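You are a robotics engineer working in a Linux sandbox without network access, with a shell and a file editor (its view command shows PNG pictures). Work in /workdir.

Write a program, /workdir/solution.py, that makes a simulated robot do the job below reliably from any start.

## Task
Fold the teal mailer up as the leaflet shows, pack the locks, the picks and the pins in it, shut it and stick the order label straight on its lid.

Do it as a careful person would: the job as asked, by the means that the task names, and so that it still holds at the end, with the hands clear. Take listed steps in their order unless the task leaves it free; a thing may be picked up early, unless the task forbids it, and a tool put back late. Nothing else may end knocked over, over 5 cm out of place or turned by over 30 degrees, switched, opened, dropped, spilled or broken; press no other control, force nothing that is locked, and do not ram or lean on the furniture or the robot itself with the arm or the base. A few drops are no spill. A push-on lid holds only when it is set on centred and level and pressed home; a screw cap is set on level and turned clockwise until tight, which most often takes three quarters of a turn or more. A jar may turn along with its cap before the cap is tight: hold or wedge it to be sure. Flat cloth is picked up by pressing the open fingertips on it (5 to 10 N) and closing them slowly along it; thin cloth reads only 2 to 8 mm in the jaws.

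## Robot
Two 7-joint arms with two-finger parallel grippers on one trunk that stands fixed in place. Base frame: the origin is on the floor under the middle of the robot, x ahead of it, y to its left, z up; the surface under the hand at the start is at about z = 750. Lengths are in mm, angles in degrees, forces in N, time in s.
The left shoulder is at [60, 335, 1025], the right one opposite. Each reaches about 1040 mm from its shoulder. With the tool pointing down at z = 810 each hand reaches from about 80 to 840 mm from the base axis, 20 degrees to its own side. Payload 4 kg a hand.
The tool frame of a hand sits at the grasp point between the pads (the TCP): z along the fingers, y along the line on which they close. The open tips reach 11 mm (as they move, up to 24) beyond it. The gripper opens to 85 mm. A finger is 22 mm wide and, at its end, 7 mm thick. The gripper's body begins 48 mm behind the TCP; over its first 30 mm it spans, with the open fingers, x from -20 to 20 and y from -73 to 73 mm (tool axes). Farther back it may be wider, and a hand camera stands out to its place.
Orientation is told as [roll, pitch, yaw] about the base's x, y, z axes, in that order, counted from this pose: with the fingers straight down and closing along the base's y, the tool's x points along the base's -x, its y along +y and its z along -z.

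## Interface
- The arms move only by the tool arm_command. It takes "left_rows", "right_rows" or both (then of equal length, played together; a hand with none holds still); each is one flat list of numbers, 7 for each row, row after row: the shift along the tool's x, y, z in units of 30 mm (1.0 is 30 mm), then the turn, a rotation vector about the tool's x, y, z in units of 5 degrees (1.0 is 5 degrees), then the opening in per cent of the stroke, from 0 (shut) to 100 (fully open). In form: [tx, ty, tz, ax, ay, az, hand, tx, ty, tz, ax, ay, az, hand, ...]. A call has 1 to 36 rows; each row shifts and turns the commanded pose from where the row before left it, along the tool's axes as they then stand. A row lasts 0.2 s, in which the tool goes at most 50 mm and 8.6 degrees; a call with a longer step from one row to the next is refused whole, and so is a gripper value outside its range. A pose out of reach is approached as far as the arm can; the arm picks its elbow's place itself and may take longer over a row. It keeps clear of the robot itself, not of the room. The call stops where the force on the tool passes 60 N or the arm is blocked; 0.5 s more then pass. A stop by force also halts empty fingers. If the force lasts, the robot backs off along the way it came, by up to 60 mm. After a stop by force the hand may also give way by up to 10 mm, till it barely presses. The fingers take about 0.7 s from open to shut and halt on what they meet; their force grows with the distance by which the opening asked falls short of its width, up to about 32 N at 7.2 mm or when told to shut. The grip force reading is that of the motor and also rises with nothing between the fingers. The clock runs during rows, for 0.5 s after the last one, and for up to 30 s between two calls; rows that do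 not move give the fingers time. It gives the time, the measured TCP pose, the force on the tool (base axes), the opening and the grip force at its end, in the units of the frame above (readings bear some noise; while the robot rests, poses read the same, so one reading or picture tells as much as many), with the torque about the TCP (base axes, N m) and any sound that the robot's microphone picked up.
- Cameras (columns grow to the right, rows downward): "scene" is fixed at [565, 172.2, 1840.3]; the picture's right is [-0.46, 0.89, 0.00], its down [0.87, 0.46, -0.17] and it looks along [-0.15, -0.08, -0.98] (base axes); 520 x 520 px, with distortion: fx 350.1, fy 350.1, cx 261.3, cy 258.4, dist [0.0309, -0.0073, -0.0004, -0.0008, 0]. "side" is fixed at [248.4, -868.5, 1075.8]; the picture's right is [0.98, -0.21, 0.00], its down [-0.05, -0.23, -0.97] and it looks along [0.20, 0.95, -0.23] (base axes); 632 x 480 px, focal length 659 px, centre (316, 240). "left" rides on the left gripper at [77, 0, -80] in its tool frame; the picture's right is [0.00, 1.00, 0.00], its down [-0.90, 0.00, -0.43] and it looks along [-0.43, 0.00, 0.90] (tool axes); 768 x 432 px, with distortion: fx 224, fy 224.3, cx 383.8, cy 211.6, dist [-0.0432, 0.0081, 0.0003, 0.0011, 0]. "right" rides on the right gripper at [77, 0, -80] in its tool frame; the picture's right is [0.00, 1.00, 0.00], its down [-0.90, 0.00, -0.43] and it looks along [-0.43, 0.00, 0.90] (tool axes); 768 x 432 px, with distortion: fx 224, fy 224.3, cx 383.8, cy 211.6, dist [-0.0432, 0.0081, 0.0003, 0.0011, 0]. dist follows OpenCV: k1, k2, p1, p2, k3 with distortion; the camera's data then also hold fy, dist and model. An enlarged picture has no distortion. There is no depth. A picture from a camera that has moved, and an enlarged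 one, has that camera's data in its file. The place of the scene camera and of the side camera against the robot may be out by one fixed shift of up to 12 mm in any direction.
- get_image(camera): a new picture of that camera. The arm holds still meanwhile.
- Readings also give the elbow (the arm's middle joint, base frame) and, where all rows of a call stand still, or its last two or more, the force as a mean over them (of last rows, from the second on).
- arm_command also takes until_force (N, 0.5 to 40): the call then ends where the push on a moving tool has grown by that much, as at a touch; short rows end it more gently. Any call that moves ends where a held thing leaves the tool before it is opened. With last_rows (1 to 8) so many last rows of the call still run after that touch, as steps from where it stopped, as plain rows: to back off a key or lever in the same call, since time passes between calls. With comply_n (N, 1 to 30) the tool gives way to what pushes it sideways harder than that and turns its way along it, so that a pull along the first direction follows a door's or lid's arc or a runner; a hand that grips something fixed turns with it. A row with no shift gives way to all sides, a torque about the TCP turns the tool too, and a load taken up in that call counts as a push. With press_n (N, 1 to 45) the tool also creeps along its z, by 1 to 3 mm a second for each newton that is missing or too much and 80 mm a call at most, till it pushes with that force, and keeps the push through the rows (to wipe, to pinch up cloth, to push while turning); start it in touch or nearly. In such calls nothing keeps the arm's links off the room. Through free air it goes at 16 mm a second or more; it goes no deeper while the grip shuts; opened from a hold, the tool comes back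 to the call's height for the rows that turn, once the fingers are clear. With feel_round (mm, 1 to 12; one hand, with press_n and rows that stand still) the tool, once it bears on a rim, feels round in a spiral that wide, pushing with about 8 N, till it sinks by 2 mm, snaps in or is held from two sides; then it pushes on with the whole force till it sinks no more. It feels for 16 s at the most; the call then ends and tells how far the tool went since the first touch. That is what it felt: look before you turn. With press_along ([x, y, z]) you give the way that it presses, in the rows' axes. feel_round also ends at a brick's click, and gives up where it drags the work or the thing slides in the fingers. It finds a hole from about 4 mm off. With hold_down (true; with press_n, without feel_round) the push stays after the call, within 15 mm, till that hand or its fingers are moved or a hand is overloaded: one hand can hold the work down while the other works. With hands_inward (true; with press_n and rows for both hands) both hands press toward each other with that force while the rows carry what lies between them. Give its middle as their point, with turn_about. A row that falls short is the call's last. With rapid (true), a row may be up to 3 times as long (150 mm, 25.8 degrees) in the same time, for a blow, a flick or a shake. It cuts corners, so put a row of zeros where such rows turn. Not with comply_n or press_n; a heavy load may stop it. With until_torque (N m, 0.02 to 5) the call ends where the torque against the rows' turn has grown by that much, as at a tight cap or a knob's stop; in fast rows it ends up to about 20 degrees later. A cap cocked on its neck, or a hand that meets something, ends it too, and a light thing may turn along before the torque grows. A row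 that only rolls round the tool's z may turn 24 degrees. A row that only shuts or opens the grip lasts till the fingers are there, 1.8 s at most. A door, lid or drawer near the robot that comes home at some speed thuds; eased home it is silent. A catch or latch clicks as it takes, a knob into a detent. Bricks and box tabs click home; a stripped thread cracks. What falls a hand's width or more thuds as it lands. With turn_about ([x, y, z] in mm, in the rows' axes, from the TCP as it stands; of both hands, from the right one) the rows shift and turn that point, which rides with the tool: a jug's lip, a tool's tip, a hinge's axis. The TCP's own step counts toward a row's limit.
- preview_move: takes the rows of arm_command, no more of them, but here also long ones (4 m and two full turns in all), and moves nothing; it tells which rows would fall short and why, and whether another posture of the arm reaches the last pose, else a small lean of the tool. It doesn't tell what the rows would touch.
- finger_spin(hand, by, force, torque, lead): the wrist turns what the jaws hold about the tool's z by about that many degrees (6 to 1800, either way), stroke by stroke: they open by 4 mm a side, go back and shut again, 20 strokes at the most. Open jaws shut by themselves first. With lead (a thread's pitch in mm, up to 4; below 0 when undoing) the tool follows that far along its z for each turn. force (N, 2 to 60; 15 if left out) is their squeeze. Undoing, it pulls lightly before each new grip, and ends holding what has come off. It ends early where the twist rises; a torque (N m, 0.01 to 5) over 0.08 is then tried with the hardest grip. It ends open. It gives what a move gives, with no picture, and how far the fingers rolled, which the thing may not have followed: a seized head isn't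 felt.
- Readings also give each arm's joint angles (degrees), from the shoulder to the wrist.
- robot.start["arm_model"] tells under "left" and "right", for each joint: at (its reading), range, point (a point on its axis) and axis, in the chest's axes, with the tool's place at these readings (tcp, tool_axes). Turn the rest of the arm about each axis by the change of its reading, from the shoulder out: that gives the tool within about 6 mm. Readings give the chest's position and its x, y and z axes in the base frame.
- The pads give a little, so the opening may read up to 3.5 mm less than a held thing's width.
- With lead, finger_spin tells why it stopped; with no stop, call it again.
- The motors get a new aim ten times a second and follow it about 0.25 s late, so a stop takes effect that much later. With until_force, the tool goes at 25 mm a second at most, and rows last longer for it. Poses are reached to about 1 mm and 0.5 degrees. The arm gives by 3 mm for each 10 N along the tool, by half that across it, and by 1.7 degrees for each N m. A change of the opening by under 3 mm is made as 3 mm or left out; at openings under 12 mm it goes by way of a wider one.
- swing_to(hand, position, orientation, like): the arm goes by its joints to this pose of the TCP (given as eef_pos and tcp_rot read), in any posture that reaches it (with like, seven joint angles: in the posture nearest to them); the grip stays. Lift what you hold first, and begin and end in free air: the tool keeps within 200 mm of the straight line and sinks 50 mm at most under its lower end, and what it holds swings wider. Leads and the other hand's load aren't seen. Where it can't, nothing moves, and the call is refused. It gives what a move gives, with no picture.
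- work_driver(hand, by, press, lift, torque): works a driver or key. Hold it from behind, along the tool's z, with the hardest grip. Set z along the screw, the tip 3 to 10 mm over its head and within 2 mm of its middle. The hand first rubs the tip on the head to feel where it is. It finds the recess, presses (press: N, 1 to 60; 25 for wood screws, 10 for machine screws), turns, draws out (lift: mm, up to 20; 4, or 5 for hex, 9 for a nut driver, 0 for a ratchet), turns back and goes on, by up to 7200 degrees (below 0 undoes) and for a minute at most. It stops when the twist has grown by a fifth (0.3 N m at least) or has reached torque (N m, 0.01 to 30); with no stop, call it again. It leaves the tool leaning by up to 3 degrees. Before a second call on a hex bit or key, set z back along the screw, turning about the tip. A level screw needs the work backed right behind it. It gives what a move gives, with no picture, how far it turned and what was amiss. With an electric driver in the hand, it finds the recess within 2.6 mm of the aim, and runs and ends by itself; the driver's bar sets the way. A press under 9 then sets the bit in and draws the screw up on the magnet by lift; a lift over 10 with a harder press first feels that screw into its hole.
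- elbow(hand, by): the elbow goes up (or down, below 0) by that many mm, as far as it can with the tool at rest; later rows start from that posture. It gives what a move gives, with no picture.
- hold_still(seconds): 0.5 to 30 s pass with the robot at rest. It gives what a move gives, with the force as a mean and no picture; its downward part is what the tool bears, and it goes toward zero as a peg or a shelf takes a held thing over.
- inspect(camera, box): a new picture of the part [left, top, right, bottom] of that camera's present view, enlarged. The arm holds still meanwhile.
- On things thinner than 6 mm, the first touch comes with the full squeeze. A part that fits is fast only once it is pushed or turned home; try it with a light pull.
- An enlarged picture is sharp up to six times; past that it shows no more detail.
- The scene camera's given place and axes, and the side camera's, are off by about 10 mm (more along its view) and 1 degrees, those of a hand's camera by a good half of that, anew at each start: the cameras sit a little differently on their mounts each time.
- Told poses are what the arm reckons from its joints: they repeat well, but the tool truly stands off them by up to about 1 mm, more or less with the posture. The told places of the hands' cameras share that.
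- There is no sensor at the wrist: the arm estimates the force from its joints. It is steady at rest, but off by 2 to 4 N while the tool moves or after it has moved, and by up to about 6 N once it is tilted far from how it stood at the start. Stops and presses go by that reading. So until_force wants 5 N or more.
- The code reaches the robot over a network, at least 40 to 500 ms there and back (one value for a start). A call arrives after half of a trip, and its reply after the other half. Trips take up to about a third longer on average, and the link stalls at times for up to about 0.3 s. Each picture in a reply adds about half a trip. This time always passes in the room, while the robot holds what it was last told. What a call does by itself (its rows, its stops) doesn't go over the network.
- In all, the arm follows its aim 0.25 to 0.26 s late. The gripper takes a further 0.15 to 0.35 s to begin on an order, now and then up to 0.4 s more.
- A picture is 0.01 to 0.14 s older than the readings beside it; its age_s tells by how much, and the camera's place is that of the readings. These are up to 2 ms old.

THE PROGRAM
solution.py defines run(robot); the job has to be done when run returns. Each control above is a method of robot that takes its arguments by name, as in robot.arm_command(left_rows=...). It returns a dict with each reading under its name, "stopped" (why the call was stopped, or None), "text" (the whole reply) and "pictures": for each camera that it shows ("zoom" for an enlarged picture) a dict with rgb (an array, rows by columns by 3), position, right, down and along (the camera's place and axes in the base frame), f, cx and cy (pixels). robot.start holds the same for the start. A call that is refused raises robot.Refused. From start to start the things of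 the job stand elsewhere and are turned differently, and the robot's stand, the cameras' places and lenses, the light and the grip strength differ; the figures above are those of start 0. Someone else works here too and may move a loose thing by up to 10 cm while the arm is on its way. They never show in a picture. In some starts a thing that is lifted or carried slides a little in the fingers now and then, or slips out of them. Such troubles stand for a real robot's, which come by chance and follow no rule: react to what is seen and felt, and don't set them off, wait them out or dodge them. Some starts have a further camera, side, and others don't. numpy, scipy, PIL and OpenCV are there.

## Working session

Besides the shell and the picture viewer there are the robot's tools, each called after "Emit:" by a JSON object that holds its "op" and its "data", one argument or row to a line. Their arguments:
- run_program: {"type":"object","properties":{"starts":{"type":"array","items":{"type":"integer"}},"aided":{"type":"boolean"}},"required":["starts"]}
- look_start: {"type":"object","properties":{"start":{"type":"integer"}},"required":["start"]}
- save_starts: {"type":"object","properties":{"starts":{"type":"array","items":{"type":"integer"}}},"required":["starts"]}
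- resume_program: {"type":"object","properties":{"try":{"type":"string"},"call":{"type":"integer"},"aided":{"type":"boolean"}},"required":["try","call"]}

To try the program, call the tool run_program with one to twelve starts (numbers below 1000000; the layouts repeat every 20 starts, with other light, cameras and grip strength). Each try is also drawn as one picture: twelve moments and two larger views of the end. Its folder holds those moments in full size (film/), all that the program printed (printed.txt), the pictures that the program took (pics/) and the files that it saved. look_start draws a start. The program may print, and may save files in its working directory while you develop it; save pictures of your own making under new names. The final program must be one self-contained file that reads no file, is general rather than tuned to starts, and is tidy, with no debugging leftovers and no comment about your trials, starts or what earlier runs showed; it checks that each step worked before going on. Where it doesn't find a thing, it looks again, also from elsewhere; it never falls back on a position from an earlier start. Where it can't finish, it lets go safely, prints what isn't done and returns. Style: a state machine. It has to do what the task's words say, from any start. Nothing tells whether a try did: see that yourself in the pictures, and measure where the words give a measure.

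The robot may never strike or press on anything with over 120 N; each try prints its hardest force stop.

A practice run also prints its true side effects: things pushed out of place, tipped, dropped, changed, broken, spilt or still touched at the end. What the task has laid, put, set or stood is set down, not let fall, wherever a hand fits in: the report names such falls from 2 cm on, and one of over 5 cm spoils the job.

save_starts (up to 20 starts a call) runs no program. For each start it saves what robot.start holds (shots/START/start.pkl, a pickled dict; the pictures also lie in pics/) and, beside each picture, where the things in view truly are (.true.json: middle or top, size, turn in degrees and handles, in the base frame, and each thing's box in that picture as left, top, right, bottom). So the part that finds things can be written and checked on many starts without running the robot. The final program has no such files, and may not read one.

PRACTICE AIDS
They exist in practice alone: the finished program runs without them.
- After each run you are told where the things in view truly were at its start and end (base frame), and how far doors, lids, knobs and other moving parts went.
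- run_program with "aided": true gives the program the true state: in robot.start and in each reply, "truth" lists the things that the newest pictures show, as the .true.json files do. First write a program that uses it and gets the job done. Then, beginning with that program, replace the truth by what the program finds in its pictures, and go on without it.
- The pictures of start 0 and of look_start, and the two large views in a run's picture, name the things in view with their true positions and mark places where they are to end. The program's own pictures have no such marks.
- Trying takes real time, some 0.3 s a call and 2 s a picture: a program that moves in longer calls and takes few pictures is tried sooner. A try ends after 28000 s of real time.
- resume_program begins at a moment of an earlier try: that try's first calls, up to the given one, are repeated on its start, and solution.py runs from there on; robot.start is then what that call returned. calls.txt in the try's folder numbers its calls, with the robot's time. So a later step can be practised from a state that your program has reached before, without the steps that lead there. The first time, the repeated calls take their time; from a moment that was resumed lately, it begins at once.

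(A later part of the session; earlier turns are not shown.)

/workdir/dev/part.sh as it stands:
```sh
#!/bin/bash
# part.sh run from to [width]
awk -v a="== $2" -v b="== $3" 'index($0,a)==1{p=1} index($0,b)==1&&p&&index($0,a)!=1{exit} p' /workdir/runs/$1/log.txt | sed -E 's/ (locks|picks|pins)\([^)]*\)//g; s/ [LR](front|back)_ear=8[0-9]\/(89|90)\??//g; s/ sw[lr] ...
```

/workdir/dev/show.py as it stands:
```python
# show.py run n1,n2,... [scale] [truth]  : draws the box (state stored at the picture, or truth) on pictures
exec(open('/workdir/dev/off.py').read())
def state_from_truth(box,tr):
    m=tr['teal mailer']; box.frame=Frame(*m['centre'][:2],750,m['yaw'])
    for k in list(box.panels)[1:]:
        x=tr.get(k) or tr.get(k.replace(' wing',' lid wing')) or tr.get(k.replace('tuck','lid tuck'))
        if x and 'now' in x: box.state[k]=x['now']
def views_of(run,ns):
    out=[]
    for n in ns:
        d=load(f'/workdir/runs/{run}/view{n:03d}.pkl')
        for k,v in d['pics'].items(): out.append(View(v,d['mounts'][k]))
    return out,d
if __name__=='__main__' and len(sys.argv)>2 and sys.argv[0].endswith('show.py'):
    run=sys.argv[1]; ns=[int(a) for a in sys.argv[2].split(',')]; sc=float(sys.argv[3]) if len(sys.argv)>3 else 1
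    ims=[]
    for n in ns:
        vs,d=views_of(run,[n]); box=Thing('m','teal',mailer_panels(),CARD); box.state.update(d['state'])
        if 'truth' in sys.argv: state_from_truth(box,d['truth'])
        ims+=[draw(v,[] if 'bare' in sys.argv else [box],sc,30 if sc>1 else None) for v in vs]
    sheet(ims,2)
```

```bash
cd /workdir && dev/part.sh 079_start107 "fold the back wall" "raise the left side" 190; dev/part.sh 079_start105 "raise the right side" "zzz" 190 | head -36
```

```text
== fold the back wall #71 t=172 try 0 real=324
#72 grip_lid l[-156 146 85] | 
#73 grip_lid l[-78 146 43] | 
#74 grip_lid l[-68 107 58] op2.8 | back=6 lid=84
#75 grip_lid l[-68 107 52] F(2 2 8) op3.2 | back=-0 lid=90
#76 fold_back l[-68 69 102] F(-2 4 20) op2.8 | back=95 lid=-31
#77 let_go r[43 -11 134] | 
#78 fold_back l[-68 36 84] F(0 -0 13) op3.2 | back=137 lid=-75
#79 fold_back wait | Lback_ear=-5
#80 fold_back l[-69 68 89] F(-0 -3 12) op3.2 | Lback_ear=-1 back=114 lid=-67
#81 keep_lid l[-68 92 86] F(-0 -1 14) op3.2 | back=95 box(-1,3,2;0) lid=-59
#82 observe r[165 -35 150] | 
  SEEN mailer 0.81 0.2s err(2.5,-0.7;0.5) Lfront_ear=4/-31? Rfront_ear=-2/-31
== fold the right ears #83 t=200 try 0 real=399
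#84 fold_ear r[197 76 98] | 
#85 fold_ear r[122 76 14] q[-1, 45, 18, 124, -70, 56, 168] | 
#86 fold_ear r[69 31 12] F(18 -5 -2) q[-15, 44, -10, 134, -82, 34, 175] | Rback_ear=144 back=87 box(-4,-2,2;1) lid=-51
#88 fold_ear r[143 22 58] | Rback_ear=82 box(2,-9,2;1) lid=-48
#89 observe r[165 -35 149] | back=84
  SEEN mailer 0.71 0.3s err(2.8,-0.2;0.2) Lfront_ear=7/-31? Rfront_ear=-2/-31
#91 fold_ear r[154 -106 113] q[7, 5, 13, 144, -29, 44, -63] | 
#92 fold_ear r[114 -92 10] q[8, 32, 4, 143, -57, 27, -42] | Rfront_ear=-24
#93 fold_ear r[60 -29 9] q[8, 32, -12, 142, -89, 12, -21] | Lwing=-2 Rfront_ear=-0 back=93 box(5,21,1;4) front=130 lid=-56
#95 fold_ear r[127 -22 66] | box(14,19,6;6) tilt3
#96 observe r[165 -36 150] | Louter=3
  SEEN mailer 0.15 0.4s err(15.1,12.6;4.4) front=89/130? back=83/93 lid=-50/-57 Lfront_ear=7/-31? Rfront_ear=85/0
  SEEN mailer 0.35 0.4s err(3.0,-8.2;-2.0) front=91/130? Lfront_ear=6/-31? Rfront_ear=85/0
  SEEN mailer 0.39 0.4s err(3.1,-8.4;-2.1) front=91/130? Lfront_ear=6/-31? Rfront_ear=85/0
SETBACK the mailer is not in sight
#99 free_hands r[163 -36 150] | 
#100 let_go l[-143 114 84] | box(15,14,1;6) lid=-36
#101 observe l[-163 -44 149] r[165 -36 150] | 
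  SEEN mailer 0.44 1.3s err(2.9,1.4;0.9) front=92/130? back=72/93? Lfront_ear=-4/-31 Lback_ear=5/0 Lwing=-33/-1? Ltop=5/1 Rfront_ear=85/0 Rback_ear=27/82 Rwing=-18/1? Router=-18/1 Rtop=-14/1
  SEEN mailer 0.66 1.2s err(-0.5,-0.5;-0.1) front=91/130? back=71/93? lid=-40/-36? Lwing=8/-1? Ltop=5/1 Rfront_ear=83/0 Rback_ear=93/82 Rwing=-16/1? Rinner=-6/-0
== fold the right ears #103 t=249 try 1 real=526
#104 pinch r[64 -55 109] | back=72 front=90
#105 pinch r[46 -50 19] | 
#106 pinch r[45 -50 19] F(-3 -0 9) op2.8 | box(-1,2,2;0)
#107 grip_lid l[-155 146 115] | 
#108 grip_lid l[-77 116 85] | 
#109 grip_lid l[-67 53 112] op2.8 | back=85 box(0,1,6;0) tilt5 front=95 lid=-1
#110 grip_lid l[-68 52 103] op3.2 | back=92 box(-1,2,2;0) front=90
#111 keep_lid l[-70 84 91] F(-4 -1 19) op3.2 | Lwing=0 lid=-42
#112 let_go r[65 -55 109] | 
== fold the left ears #112 t=278 try 0 real=585
#113 pinch r[65 -55 109] | 
#114 pinch r[45 -51 19] | 
#115 pinch r[45 -50 20] F(-1 -1 9) op3.2 | 
#116 let_go l[-148 105 81] | back=72
#117 observe l[-167 -25 148] | 
  SEEN mailer 0.60 0.5s err(-1.3,0.5;-0.2) lid=-34/-42? Lwing=5/0 Rfront_ear=83/0 Rback_ear=92/82 Rwing=-16/1?
#119 fold_ear l[-196 81 96] | 
#120 fold_ear l[-121 81 11] q[4, 46, -14, 125, -96, 28, 165] | 
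#121 fold_ear l[-57 36 18] q[25, 43, -3, 127, -112, 34, 167] | Lback_ear=155 back=68
#123 fold_ear l[-143 28 67] | Lback_ear=88
#124 observe l[-167 -25 149] | 
  SEEN mailer 0.57 0.5s err(-1.1,0.7;-0.2) lid=-36/-42? Lwing=5/0 Rfront_ear=83/0 Rback_ear=90/82 Rwing=-15/1?
#126 fold_ear l[-154 -106 113] | 
#127 fold_ear l[-113 -91 8] | 
#128 fold_ear l[-61 -23 12] F(-10 6 7) | Lfront_ear=150 box(1,-2,2;1)
#130 fold_ear l[-126 -23 65] | Lfront_ear=86 box(-1,0,2;0)
#131 observe l[-166 -24 148] | 
  SEEN mailer 0.55 0.5s err(-1.4,0.8;0.0) lid=-33/-42? Lwing=5/0? Rfront_ear=83/0 Rback_ear=89/82 Rwing=-15/1?
== raise the right side #125 t=350 try 0 real=835
#126 grip_lid l[-155 157 109] q[-10, 76, -1, 33, -41, 114, 79] | 
#127 grip_lid l[-155 158 113] F(-3 -1 -5) q[-10, 75, -1, 34, -41, 113, 79] | 
#128 grip_lid l[-78 128 82] | lid=-35
#129 grip_lid l[-68 54 115] op3.3 | back=87 lid=-0
#130 grip_lid l[-68 53 111] F(-2 -0 11) op3.3 | box(-2,1,1;-1) front=90
#131 keep_lid l[-69 88 97] F(-3 -1 9) op3.3 | back=91 lid=-43
#132 let_go r[62 -54 109] | 
#133 observe r[165 -38 150] | Lfront_ear=85
  SEEN mailer 0.79 0.4s err(0.5,-0.8;-0.0) Louter=38/42 Ltop=18/0 Linner=15/28 Rfront_ear=83/87
#135 raise_side r[223 -24 14] | 
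#136 sound r[221 -24 -0] F(4 -4 20) | 
#137 lift_edge l[-66 88 97] F(-10 -1 8) op3.3 r[215 -24 -0] F(10 -1 8) | 
#138 lift_edge l[-66 88 97] F(-9 -0 8) op3.3 r[199 -25 38] F(11 -2 7) | Rinner=31 Rtop=15
#139 lift_edge l[-66 88 97] F(-3 -1 7) op3.3 r[225 -25 2] | Rinner=11 Rtop=2
#140 raise_side r[154 -25 40] F(5 1 2) | Rinner=79 Router=9 Rtop=16 lid=-40
#141 raise_side r[205 -24 79] | Rinner=38 Router=1 Rtop=4
#142 raise_side r[175 -12 79] | 
#143 raise_side r[175 -12 25] | 
#144 raise_side r[149 -11 25] F(5 -1 2) op3.3 | Rinner=75 Router=3 Rtop=12
#145 raise_side r[88 -11 81] op3.3 | Rback_ear=90 Rinner=1 Router=90 Rtop=-0
#146 raise_side r[125 -12 114] | Rback_ear=84 Rinner=24 Router=42 Rtop=3
#147 observe r[165 -40 149] | back=88
  SEEN mailer 0.64 0.6s err(2.0,-1.2;0.3) Louter=37/42 Ltop=18/0 Linner=15/28 Rfront_ear=83/87 Router=99/42 Rtop=15/3 Rinner=10/24
SETBACK the right outer flap stands at 99 degrees
#150 free_hands r[167 -39 148] | 
#151 let_go l[-144 110 87] q[-10, 75, 0, 43, -40, 112, 80] | box(2,-3,1;-1) lid=-30
#152 observe l[-164 -40 150] r[165 -39 148] | 
  SEEN mailer 0.71 1.1s err(0.8,0.8;-0.9) back=69/88? Lback_ear=102/89 Lwing=4/0? Ltop=15/0 Linner=14/28 Router=107/41 Rtop=14/3 Rinner=9/24
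== raise the right side #154 t=422 try 1 real=1013
#155 pinch r[64 -55 109] | 
#157 pinch r[45 -51 19] | back=70
#158 pinch r[45 -51 18] op2.6 | 
#159 grip_lid l[-155 142 125] | Lfront_ear=88 box(1,0,3;0) tilt3 front=93
#160 grip_lid l[-78 113 95] | 
#161 grip_lid l[-67 54 114] op2.6 | lid=2
```

```bash
cd /workdir && cat dev/off.py; ls runs/079_start100/view26* runs/079_start105/view14* runs/079_start107/view09* runs/079_start107/view10*; python3 dev/show.py 079_start100 265,270,271 1 truth; cp /tmp/a.png /tmp/a1.png; python3 dev/show.py 079_start105 148,153,154 1 truth
```

```text
import glob,pickle,sys,time
src=''.join(open(f).read() for f in sorted(glob.glob('/workdir/src/[a-z]_*.py')))
exec(compile(src,'sol','exec'))
np.set_printoptions(precision=1,suppress=True,linewidth=200)
def load(path):
    d=pickle.load(open(path,'rb'))
    for v in d['pics'].values(): v['rgb']=cv2.imdecode(v['rgb'],1)
    return d
def draw(view,things,scale=1,crop=None):
    im=cv2.resize(view.rgb.astype(np.uint8),None,fx=scale,fy=scale,interpolation=cv2.INTER_CUBIC)
    allp=[]
    for t in things:
        k,p,n=t.silhouette(view)
        if not len(k): continue
        px=view.project(t.place(t.state,k,p)); tg,good=view.edges(t.colour,px,n,2); allp.append(px)
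        for q,g in zip(px,good): cv2.circle(im,tuple(np.round(((q+.5)*scale-.5)*8).astype(int).tolist()),8 if scale<2 else 12,(0,255,0) if g else (255,0,0),-1,cv2.LINE_AA,3)
    if crop and allp:
        a=np.concatenate(allp); lo=np.maximum(a.min(0)-crop,0)*scale; hi=(a.max(0)+crop)*scale
        im=im[int(lo[1]):int(hi[1]),int(lo[0]):int(hi[0])]
    return im
def sheet(ims,nc=2,path='/tmp/a.png'):
    h=max(i.shape[0] for i in ims); w=max(i.shape[1] for i in ims); S=np.zeros((h*((len(ims)+nc-1)//nc),w*nc,3),np.uint8)
    for k,i in enumerate(ims): S[k//nc*h:k//nc*h+i.shape[0],k%nc*w:k%nc*w+i.shape[1]]=i
    cv2.imwrite(path,S[...,::-1])
runs/079_start100/view265.pkl
runs/079_start105/view148.pkl
runs/079_start107/view090.pkl
runs/079_start107/view097.pkl
runs/079_start107/view102.pkl
runs/079_start107/view103.pkl
```

View /tmp/a1.png

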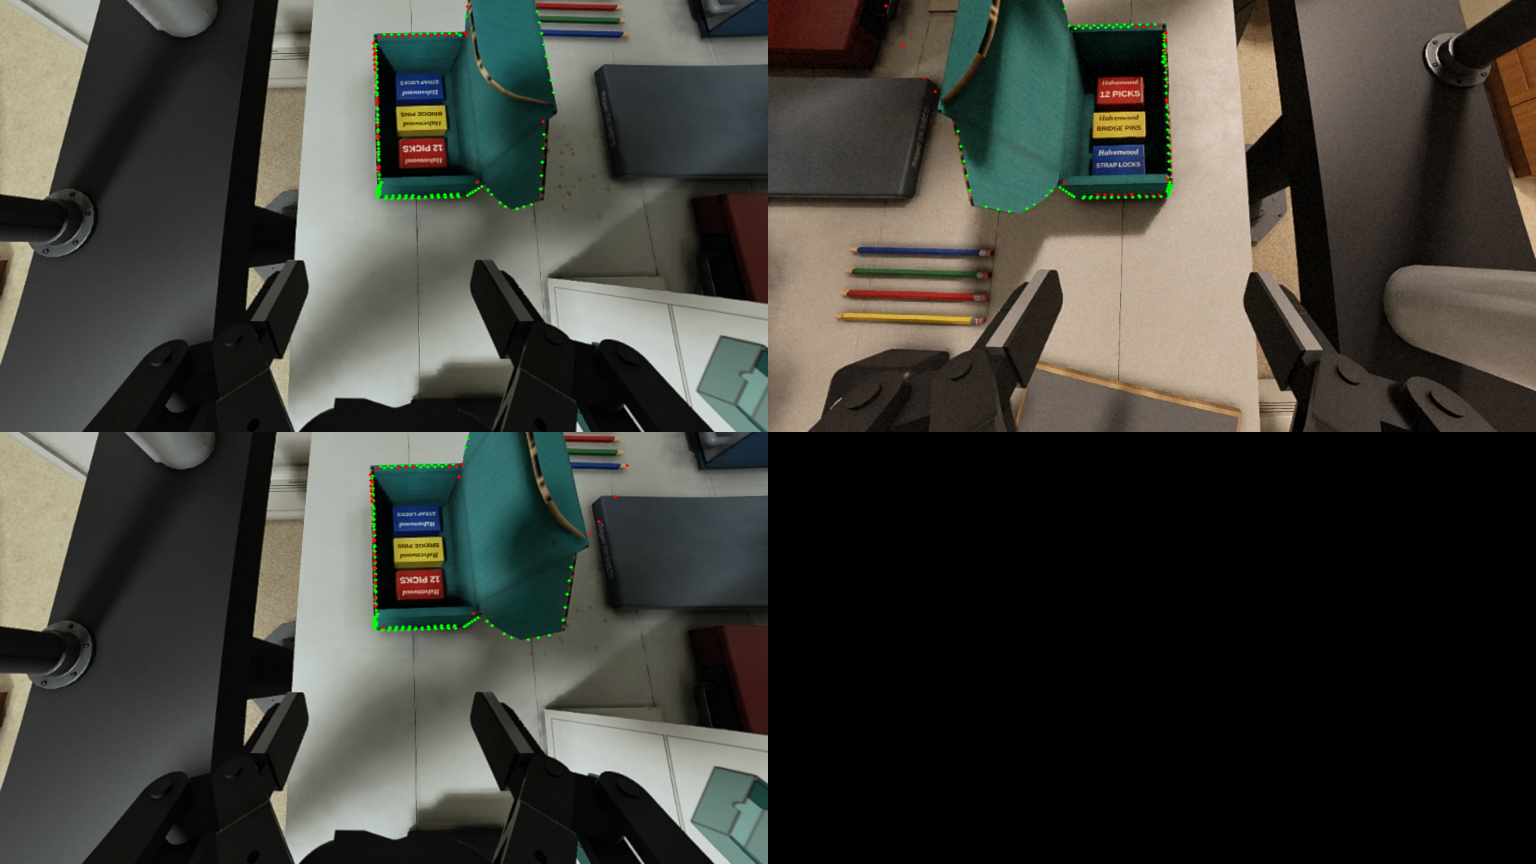

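View /tmp/a.png

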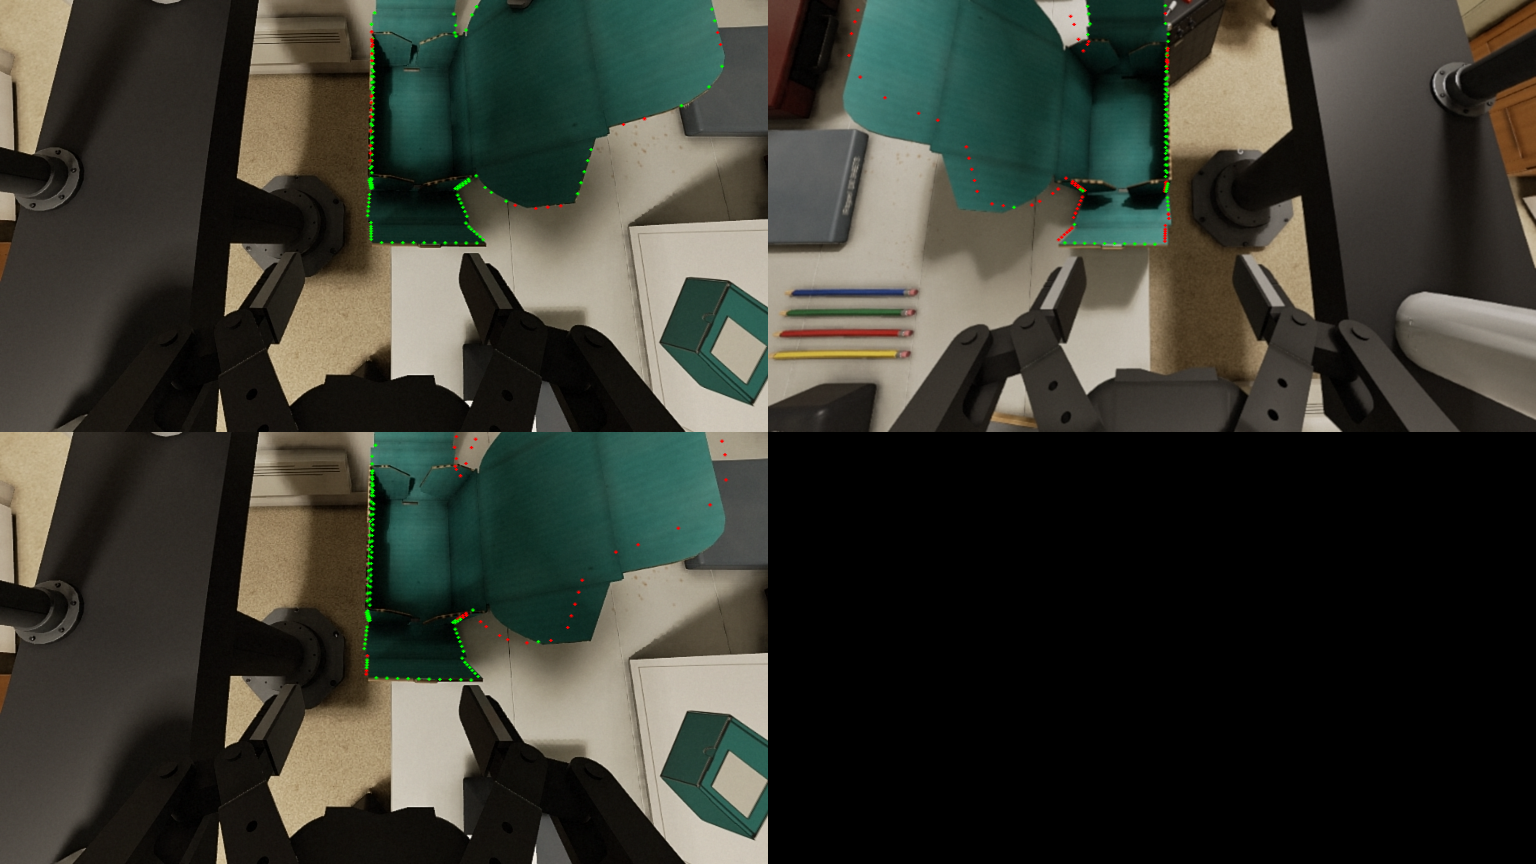

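```bash
cd /workdir; wc -l src/*; cat src/a_base.py src/b_arms.py
```

```text
  106 src/a_base.py
  232 src/b_arms.py
  322 src/c_sight.py
  171 src/d_job.py
  290 src/e_fold.py
   76 src/f_pack.py
  115 src/g_shut.py
   72 src/h_label.py
   84 src/z_run.py
 1468 total
"""Fold the teal mailer, pack it, shut it and label it with a two-armed robot.

The job is a state machine (class Job). Things are found by fitting their outlines to
the hand cameras' pictures (class Sight); the arms are driven by fingertip goals (class Arms).

Most goals are given in the mailer's own frame: the origin lies on the bench under the
middle of its floor, u runs to the right, v toward the lid and w up. Lengths are in mm,
angles in degrees, forces in N. `side` is +1 for the right and -1 for the left.
"""
import math
import re
from collections import Counter, namedtuple
from functools import partial

import cv2
import numpy as np
from scipy.optimize import least_squares
from scipy.spatial.transform import Rotation

U, V, W = np.eye(3)
BENCH_Z = 750.0
LEFT, RIGHT = -1, 1
HAND = {LEFT: "left", RIGHT: "right"}


class Setback(Exception):
    """A step did not go as it should; `redo` names an earlier state to go back to."""

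    def __init__(self, what, redo=None):
        super().__init__(what)
        self.redo = redo


# ---------------------------------------------------------------- geometry

def sin(degrees):
    return math.sin(math.radians(degrees))


def cos(degrees):
    return math.cos(math.radians(degrees))


def bearing(vector):
    return math.degrees(math.atan2(vector[1], vector[0]))


def wrap(degrees, period=360.0):
    return (degrees + period / 2) % period - period / 2


def vec(*parts):
    return np.array(parts, float)


def unit(vector):
    return np.asarray(vector, float) / np.linalg.norm(vector)


def spin(rotvec):
    return cv2.Rodrigues(np.array(rotvec, float))[0]


def turn(axis, degrees):
    return spin(unit(axis) * math.radians(degrees))


def rotvec(matrix):
    return Rotation.from_matrix(matrix).as_rotvec()


def ramp(at, *keys):
    """Piecewise linear function through the (argument, value) keys."""
    return float(np.interp(at, *zip(*keys)))


def leaning(to_u, to_v, camera):
    """Tool axes of a hand that leans by so many degrees toward +u and +v, its camera toward `camera`."""
    lean = math.hypot(to_u, to_v)
    z = -W * cos(lean) - (unit([to_u, to_v, 0]) * sin(lean) if lean else 0)
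    x = unit(camera - z * (z @ camera))
    return np.column_stack([x, np.cross(z, x), z])


class Frame:
    """An upright frame on the bench; yaw is the bearing of its u axis."""

    def __init__(self, x, y, z, yaw):
        self.origin, self.yaw, self.axes = vec(x, y, z), yaw, turn(W, yaw)

    def to_base(self, points):
        return self.origin + np.asarray(points, float) @ self.axes.T

    def to_local(self, points):
        return (np.asarray(points, float) - self.origin) @ self.axes

    def moved(self, shift, by=0.0):
        return Frame(*self.to_base(shift), self.yaw + by)

    def aim_to_base(self, aim):
        return Aim(self.to_base(aim.tip), self.axes @ aim.axes, aim.gap, self.axes @ aim.push)

    def aim_to_local(self, aim):
        return Aim(self.to_local(aim.tip), self.axes.T @ aim.axes, aim.gap, self.axes.T @ aim.push)


# ---------------------------------------------------------------- arms

# A goal for the middle of the fingertips: place, tool axes, gap of the jaws, force to exert.
Aim = namedtuple("Aim", "tip axes gap push", defaults=(0.0, np.zeros(3)))
# A commanded pose of the TCP in the base frame.
Pose = namedtuple("Pose", "tcp axes gap")

BASE = Frame(0, 0, 0, 0)
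STROKE = 85.0
FINGERS_DOWN = np.diag([-1.0, 1.0, -1.0])
SHOULDER = {LEFT: vec(60, 335, 1025), RIGHT: vec(60, -335, 1025)}
UPPER_ARM, FOREARM, WRIST_TO_TCP = 421.0, 314.0, 310.0
WRIST_SPAN = (255.0, 725.0)
MAX_ROWS, MAX_SHIFT, MAX_TURN = 36, 45.0, 8.0


def finger_reach(gap):
    """How far the fingertips stand beyond the TCP; they advance on an arc as they shut."""
    return math.sqrt(57.5 ** 2 - (gap / 2 - 5.5) ** 2) - 33.0


def half_breadth(axes, direction):
    """How far the shut fingertips reach from their middle in that direction."""
    return 11 * abs(direction @ axes[:, 0]) + 7 * abs(direction @ axes[:, 1])


def aims_with(axes, gap=0.0):
    """A function that makes an aim from u, v, w and, if given, the three parts of a force."""
    return lambda u, v, w, *force: Aim(vec(u, v, w), axes, gap, vec(*force or (0, 0, 0)))


def regapped(aim, gap):
    """The aim that leaves the hand where it is and only changes the gap."""
    return aim._replace(tip=aim.tip + aim.axes[:, 2] * (finger_reach(gap) - finger_reach(aim.gap)), gap=gap)


def shifted(aim, shift):
    return aim._replace(tip=aim.tip + shift)


def drawn_back(aim, by):
    return shifted(aim, -by * aim.axes[:, 2])


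def pushing(aim, force):
    return aim._replace(push=np.asarray(force, float))


def raised(pose, z):
    """The pose, lifted if need be until the fingertips are at z."""
    return pose._replace(tcp=pose.tcp + W * max(0, z - pose.tcp[2] - pose.axes[2, 2] * finger_reach(pose.gap)))


def highest_elbow(shoulder, wrist):
    span, out = np.clip(np.linalg.norm(wrist - shoulder), 150, 730), unit(wrist - shoulder)
    foot = (UPPER_ARM ** 2 - FOREARM ** 2 + span ** 2) / (2 * span)
    return shoulder + out * foot + unit(W - out * out[2]) * math.sqrt(max(UPPER_ARM ** 2 - foot ** 2, 1))


class Arms:
    """Turns fingertip goals into rows for arm_command and keeps track of the commanded poses."""

    def __init__(self, robot):
        self.robot, self.reply = robot, robot.start
        self.loads = {}  # for a hand that carries something, the aim at which it took it
        self.poses = {side: self.measured(side) for side in HAND}

    def reading(self, side, name):
        return self.reply[f"{HAND[side]}_{name}"]

    def measured(self, side):
        axes = Rotation.from_euler("xyz", self.reading(side, "tcp_rot"), degrees=True).as_matrix() @ FINGERS_DOWN
        return Pose(vec(*self.reading(side, "eef_pos")), axes, min(max(self.reading(side, "opening"), 0.0), STROKE))

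    def now(self, side):
        """The aim at which the hand really stands, whatever it pushes on."""
        pose = self.measured(side)
        return Aim(pose.tcp + pose.axes[:, 2] * finger_reach(pose.gap), pose.axes, pose.gap)

    def lag(self, side):
        """How far the hand stands from its commanded pose."""
        return np.linalg.norm(self.measured(side).tcp - self.poses[side].tcp)

    @staticmethod
    def pose(side, aim):
        """The pose to command: the aim, plus what the arm will give under the aim's push."""
        along = aim.axes[:, 2]
        tcp = aim.tip - along * finger_reach(aim.gap)
        shoulder, wrist = SHOULDER[side], tcp - WRIST_TO_TCP * along
        elbow = highest_elbow(shoulder, wrist)
        across = unit(np.cross(elbow - shoulder, wrist - elbow))
        joints = ((shoulder, W, 1030), (shoulder, across, 1030), (shoulder, unit(elbow - shoulder), 1030),
                  (elbow, across, 1030), (wrist, unit(wrist - elbow), 700),
                  (wrist, unit(np.cross(wrist - elbow, along) + 1e-6 * across), 700))
        give, twist = 0.15 * (aim.push + along * (along @ aim.push)), np.zeros(3)
        for place, axis, stiffness in joints:
            bend = axis * (axis @ np.cross(aim.tip - place, aim.push)) / (1000 * stiffness)
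            give, twist = give + np.cross(bend, tcp - place), twist + bend
        return Pose(tcp + give, spin(twist) @ aim.axes, aim.gap)

    @staticmethod
    def within_reach(side, pose):
        """Leans the hand about its fingertips where the wrist would come too near the shoulder, or too far from it."""
        reach, axes = finger_reach(pose.gap), pose.axes
        tip = pose.tcp + reach * axes[:, 2]
        for _ in range(12):
            span = np.linalg.norm(tip - (WRIST_TO_TCP + reach) * axes[:, 2] - SHOULDER[side])
            excess = span - np.clip(span, *WRIST_SPAN)
            if abs(excess) < 0.5:
                break
            axes = turn(V, -np.clip(excess / 6, -2, 2)) @ axes
        return Pose(tip - reach * axes[:, 2], axes, pose.gap)

    @staticmethod
    def lean_and_bearing(side, pose):
        """Splits the axes into a lean and the camera's bearing, counted so that the wrist does not wind up."""
        along = pose.axes[:, 2]
        axis = np.cross(-W, along)
        angle = math.atan2(np.linalg.norm(axis), -along[2])
        lean = unit(axis) * angle if angle > 1e-6 else np.zeros(3)
        outward = bearing(pose.tcp - SHOULDER[side])
        return lean, outward + wrap(bearing(spin(-lean) @ pose.axes[:, 0]) - outward)

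    def flight(self, side, end, z):
        """Poses that raise the fingertips to z, cross over to the end and only then sink to it."""
        first, last = raised(self.poses[side], z), raised(end, z)
        (lean0, bearing0), (lean1, bearing1) = self.lean_and_bearing(side, first), self.lean_and_bearing(side, last)
        angle = math.degrees(np.linalg.norm(lean1 - lean0)) + abs(bearing1 - bearing0)
        count = max(3, math.ceil(np.linalg.norm(last.tcp - first.tcp) / MAX_SHIFT), math.ceil(angle / MAX_TURN))
        crossing = [Pose(first.tcp + (last.tcp - first.tcp) * t, spin(lean0 + (lean1 - lean0) * t)
                         @ turn(W, bearing0 + (bearing1 - bearing0) * t + 180) @ FINGERS_DOWN, end.gap)
                    for t in np.arange(1, count + 1) / count]
        return [first, *crossing, end]

    @staticmethod
    def row_count(start, end, step):
        angle = math.degrees(np.linalg.norm(rotvec(start.axes.T @ end.axes)))
        return max(1, math.ceil(np.linalg.norm(end.tcp - start.tcp) / step - 1e-6), math.ceil(angle / MAX_TURN - 1e-6))

    @staticmethod
    def line(start, end, count):
        by = rotvec(start.axes.T @ end.axes)
        return [Pose(start.tcp + (end.tcp - start.tcp) * t, start.axes @ spin(by * t), end.gap)
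                for t in np.arange(1, count + 1) / count]

    @staticmethod
    def rows(start, path):
        rows = []
        for pose in path:
            rows += [*(start.axes.T @ (pose.tcp - start.tcp) / 30), *(np.degrees(rotvec(start.axes.T @ pose.axes)) / 5),
                     min(max(100 * pose.gap / STROKE, 0), 100)]
            start = pose
        return [round(float(number), 7) for number in rows]

    def play(self, routes, step=MAX_SHIFT):
        """Takes each hand along straight lines through its poses, in step with the other."""
        paths, now = {side: [] for side in routes}, self.poses
        for index in range(max(map(len, routes.values()))):
            goals = {side: self.within_reach(side, route[min(index, len(route) - 1)]) for side, route in routes.items()}
            count = max(self.row_count(now[side], goal, step) for side, goal in goals.items())
            for side, goal in goals.items():
                paths[side] += self.line(now[side], goal, count)
            now = goals
        for first in range(0, max(map(len, paths.values())), MAX_ROWS):
            self.command({side: path[first:first + MAX_ROWS] for side, path in paths.items()})

    def command(self, paths):
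        """One call of arm_command; raises Setback if it is cut short, unless only a flap slid out of the jaws."""
        self.reply = self.robot.arm_command(**{HAND[side] + "_rows": self.rows(self.poses[side], path)
                                               for side, path in paths.items()})
        trouble = self.reply["stopped"] or ("out of reach" in self.reply["text"] and "a pose is out of reach")
        if not trouble:
            self.poses.update({side: path[-1] for side, path in paths.items()})
            return
        paths = {side: paths.get(side, [pose]) for side, pose in self.poses.items()}
        self.poses = {side: self.measured(side)._replace(gap=pose.gap) for side, pose in self.poses.items()}
        slid_out = re.search(r"row (\d+).*left the tool", trouble)
        if self.loads or not slid_out:
            raise Setback(trouble)
        self.play({side: path[min(int(slid_out[1]), len(path) - 1):] for side, path in paths.items()})

    def move(self, frame, routes, step=MAX_SHIFT):
        """Takes each hand through its aims, by at most `step` in a row."""
        self.play({side: [self.pose(side, frame.aim_to_base(aim)) for aim in route] for side, route in routes.items()}, step)

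    def fly(self, frame, aims, height):
        """Takes each hand through free air, with its fingertips at least so high over the bench, to its aim."""
        ends = {side: self.pose(side, frame.aim_to_base(aim)) for side, aim in aims.items()}
        for side in aims:
            self.unflip(side)
        self.raise_elbows(aims)
        self.play({side: self.flight(side, end, BENCH_Z + height) for side, end in ends.items()})
        self.raise_elbows(aims)
        for side, end in ends.items():
            if self.lag(side) > 3:
                self.poses[side] = self.measured(side)
                self.play({side: [end]})

    def raise_elbows(self, sides):
        """Left to themselves the elbows drift sideways, toward the other arm or the room's wall."""
        for side in sides:
            pose = self.poses[side]
            highest = highest_elbow(SHOULDER[side], pose.tcp - WRIST_TO_TCP * pose.axes[:, 2])
            sag = highest[2] - self.reading(side, "elbow")[2]
            if sag > 20:
                self.reply = self.robot.elbow(hand=HAND[side], by=float(sag))

    def unflip(self, side):
        """A wrist that has bent backward through its straight pose would meet its limits: swings it round again."""
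        if self.reading(side, "joint angles")[5] < 0:
            self.play({side: [raised(self.poses[side], BENCH_Z + 230)]})
        *arm, twist, bend, roll = self.reading(side, "joint angles")
        if bend < 0 and abs(twist) > 80:
            self.reply = self.robot.swing_to(hand=HAND[side], position=list(self.reading(side, "eef_pos")),
                                             orientation=list(self.reading(side, "tcp_rot")),
                                             like=[*arm, wrap(twist + 180), -bend, wrap(roll + 180)])
            self.poses[side] = self.measured(side)._replace(gap=self.poses[side].gap)

    def unwind(self, height):
        """Lifts both hands and rolls the last joints to the middle of their range."""
        routes = {}
        for side, start in self.poses.items():
            model = self.robot.start["arm_model"][HAND[side]]
            roll = -np.sign(np.dot(model["axis"][6], model["tool_axes"][2])) * self.reading(side, "joint angles")[6]
            top = start.tcp + W * max(0, BENCH_Z + height - start.tcp[2])
            routes[side] = [Pose(top, start.axes @ turn(W, roll * share), STROKE) for share in (0, 0.5, 1)]
        self.play(routes)

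    def wait(self, seconds):
        self.reply = self.robot.hold_still(seconds=seconds)
```

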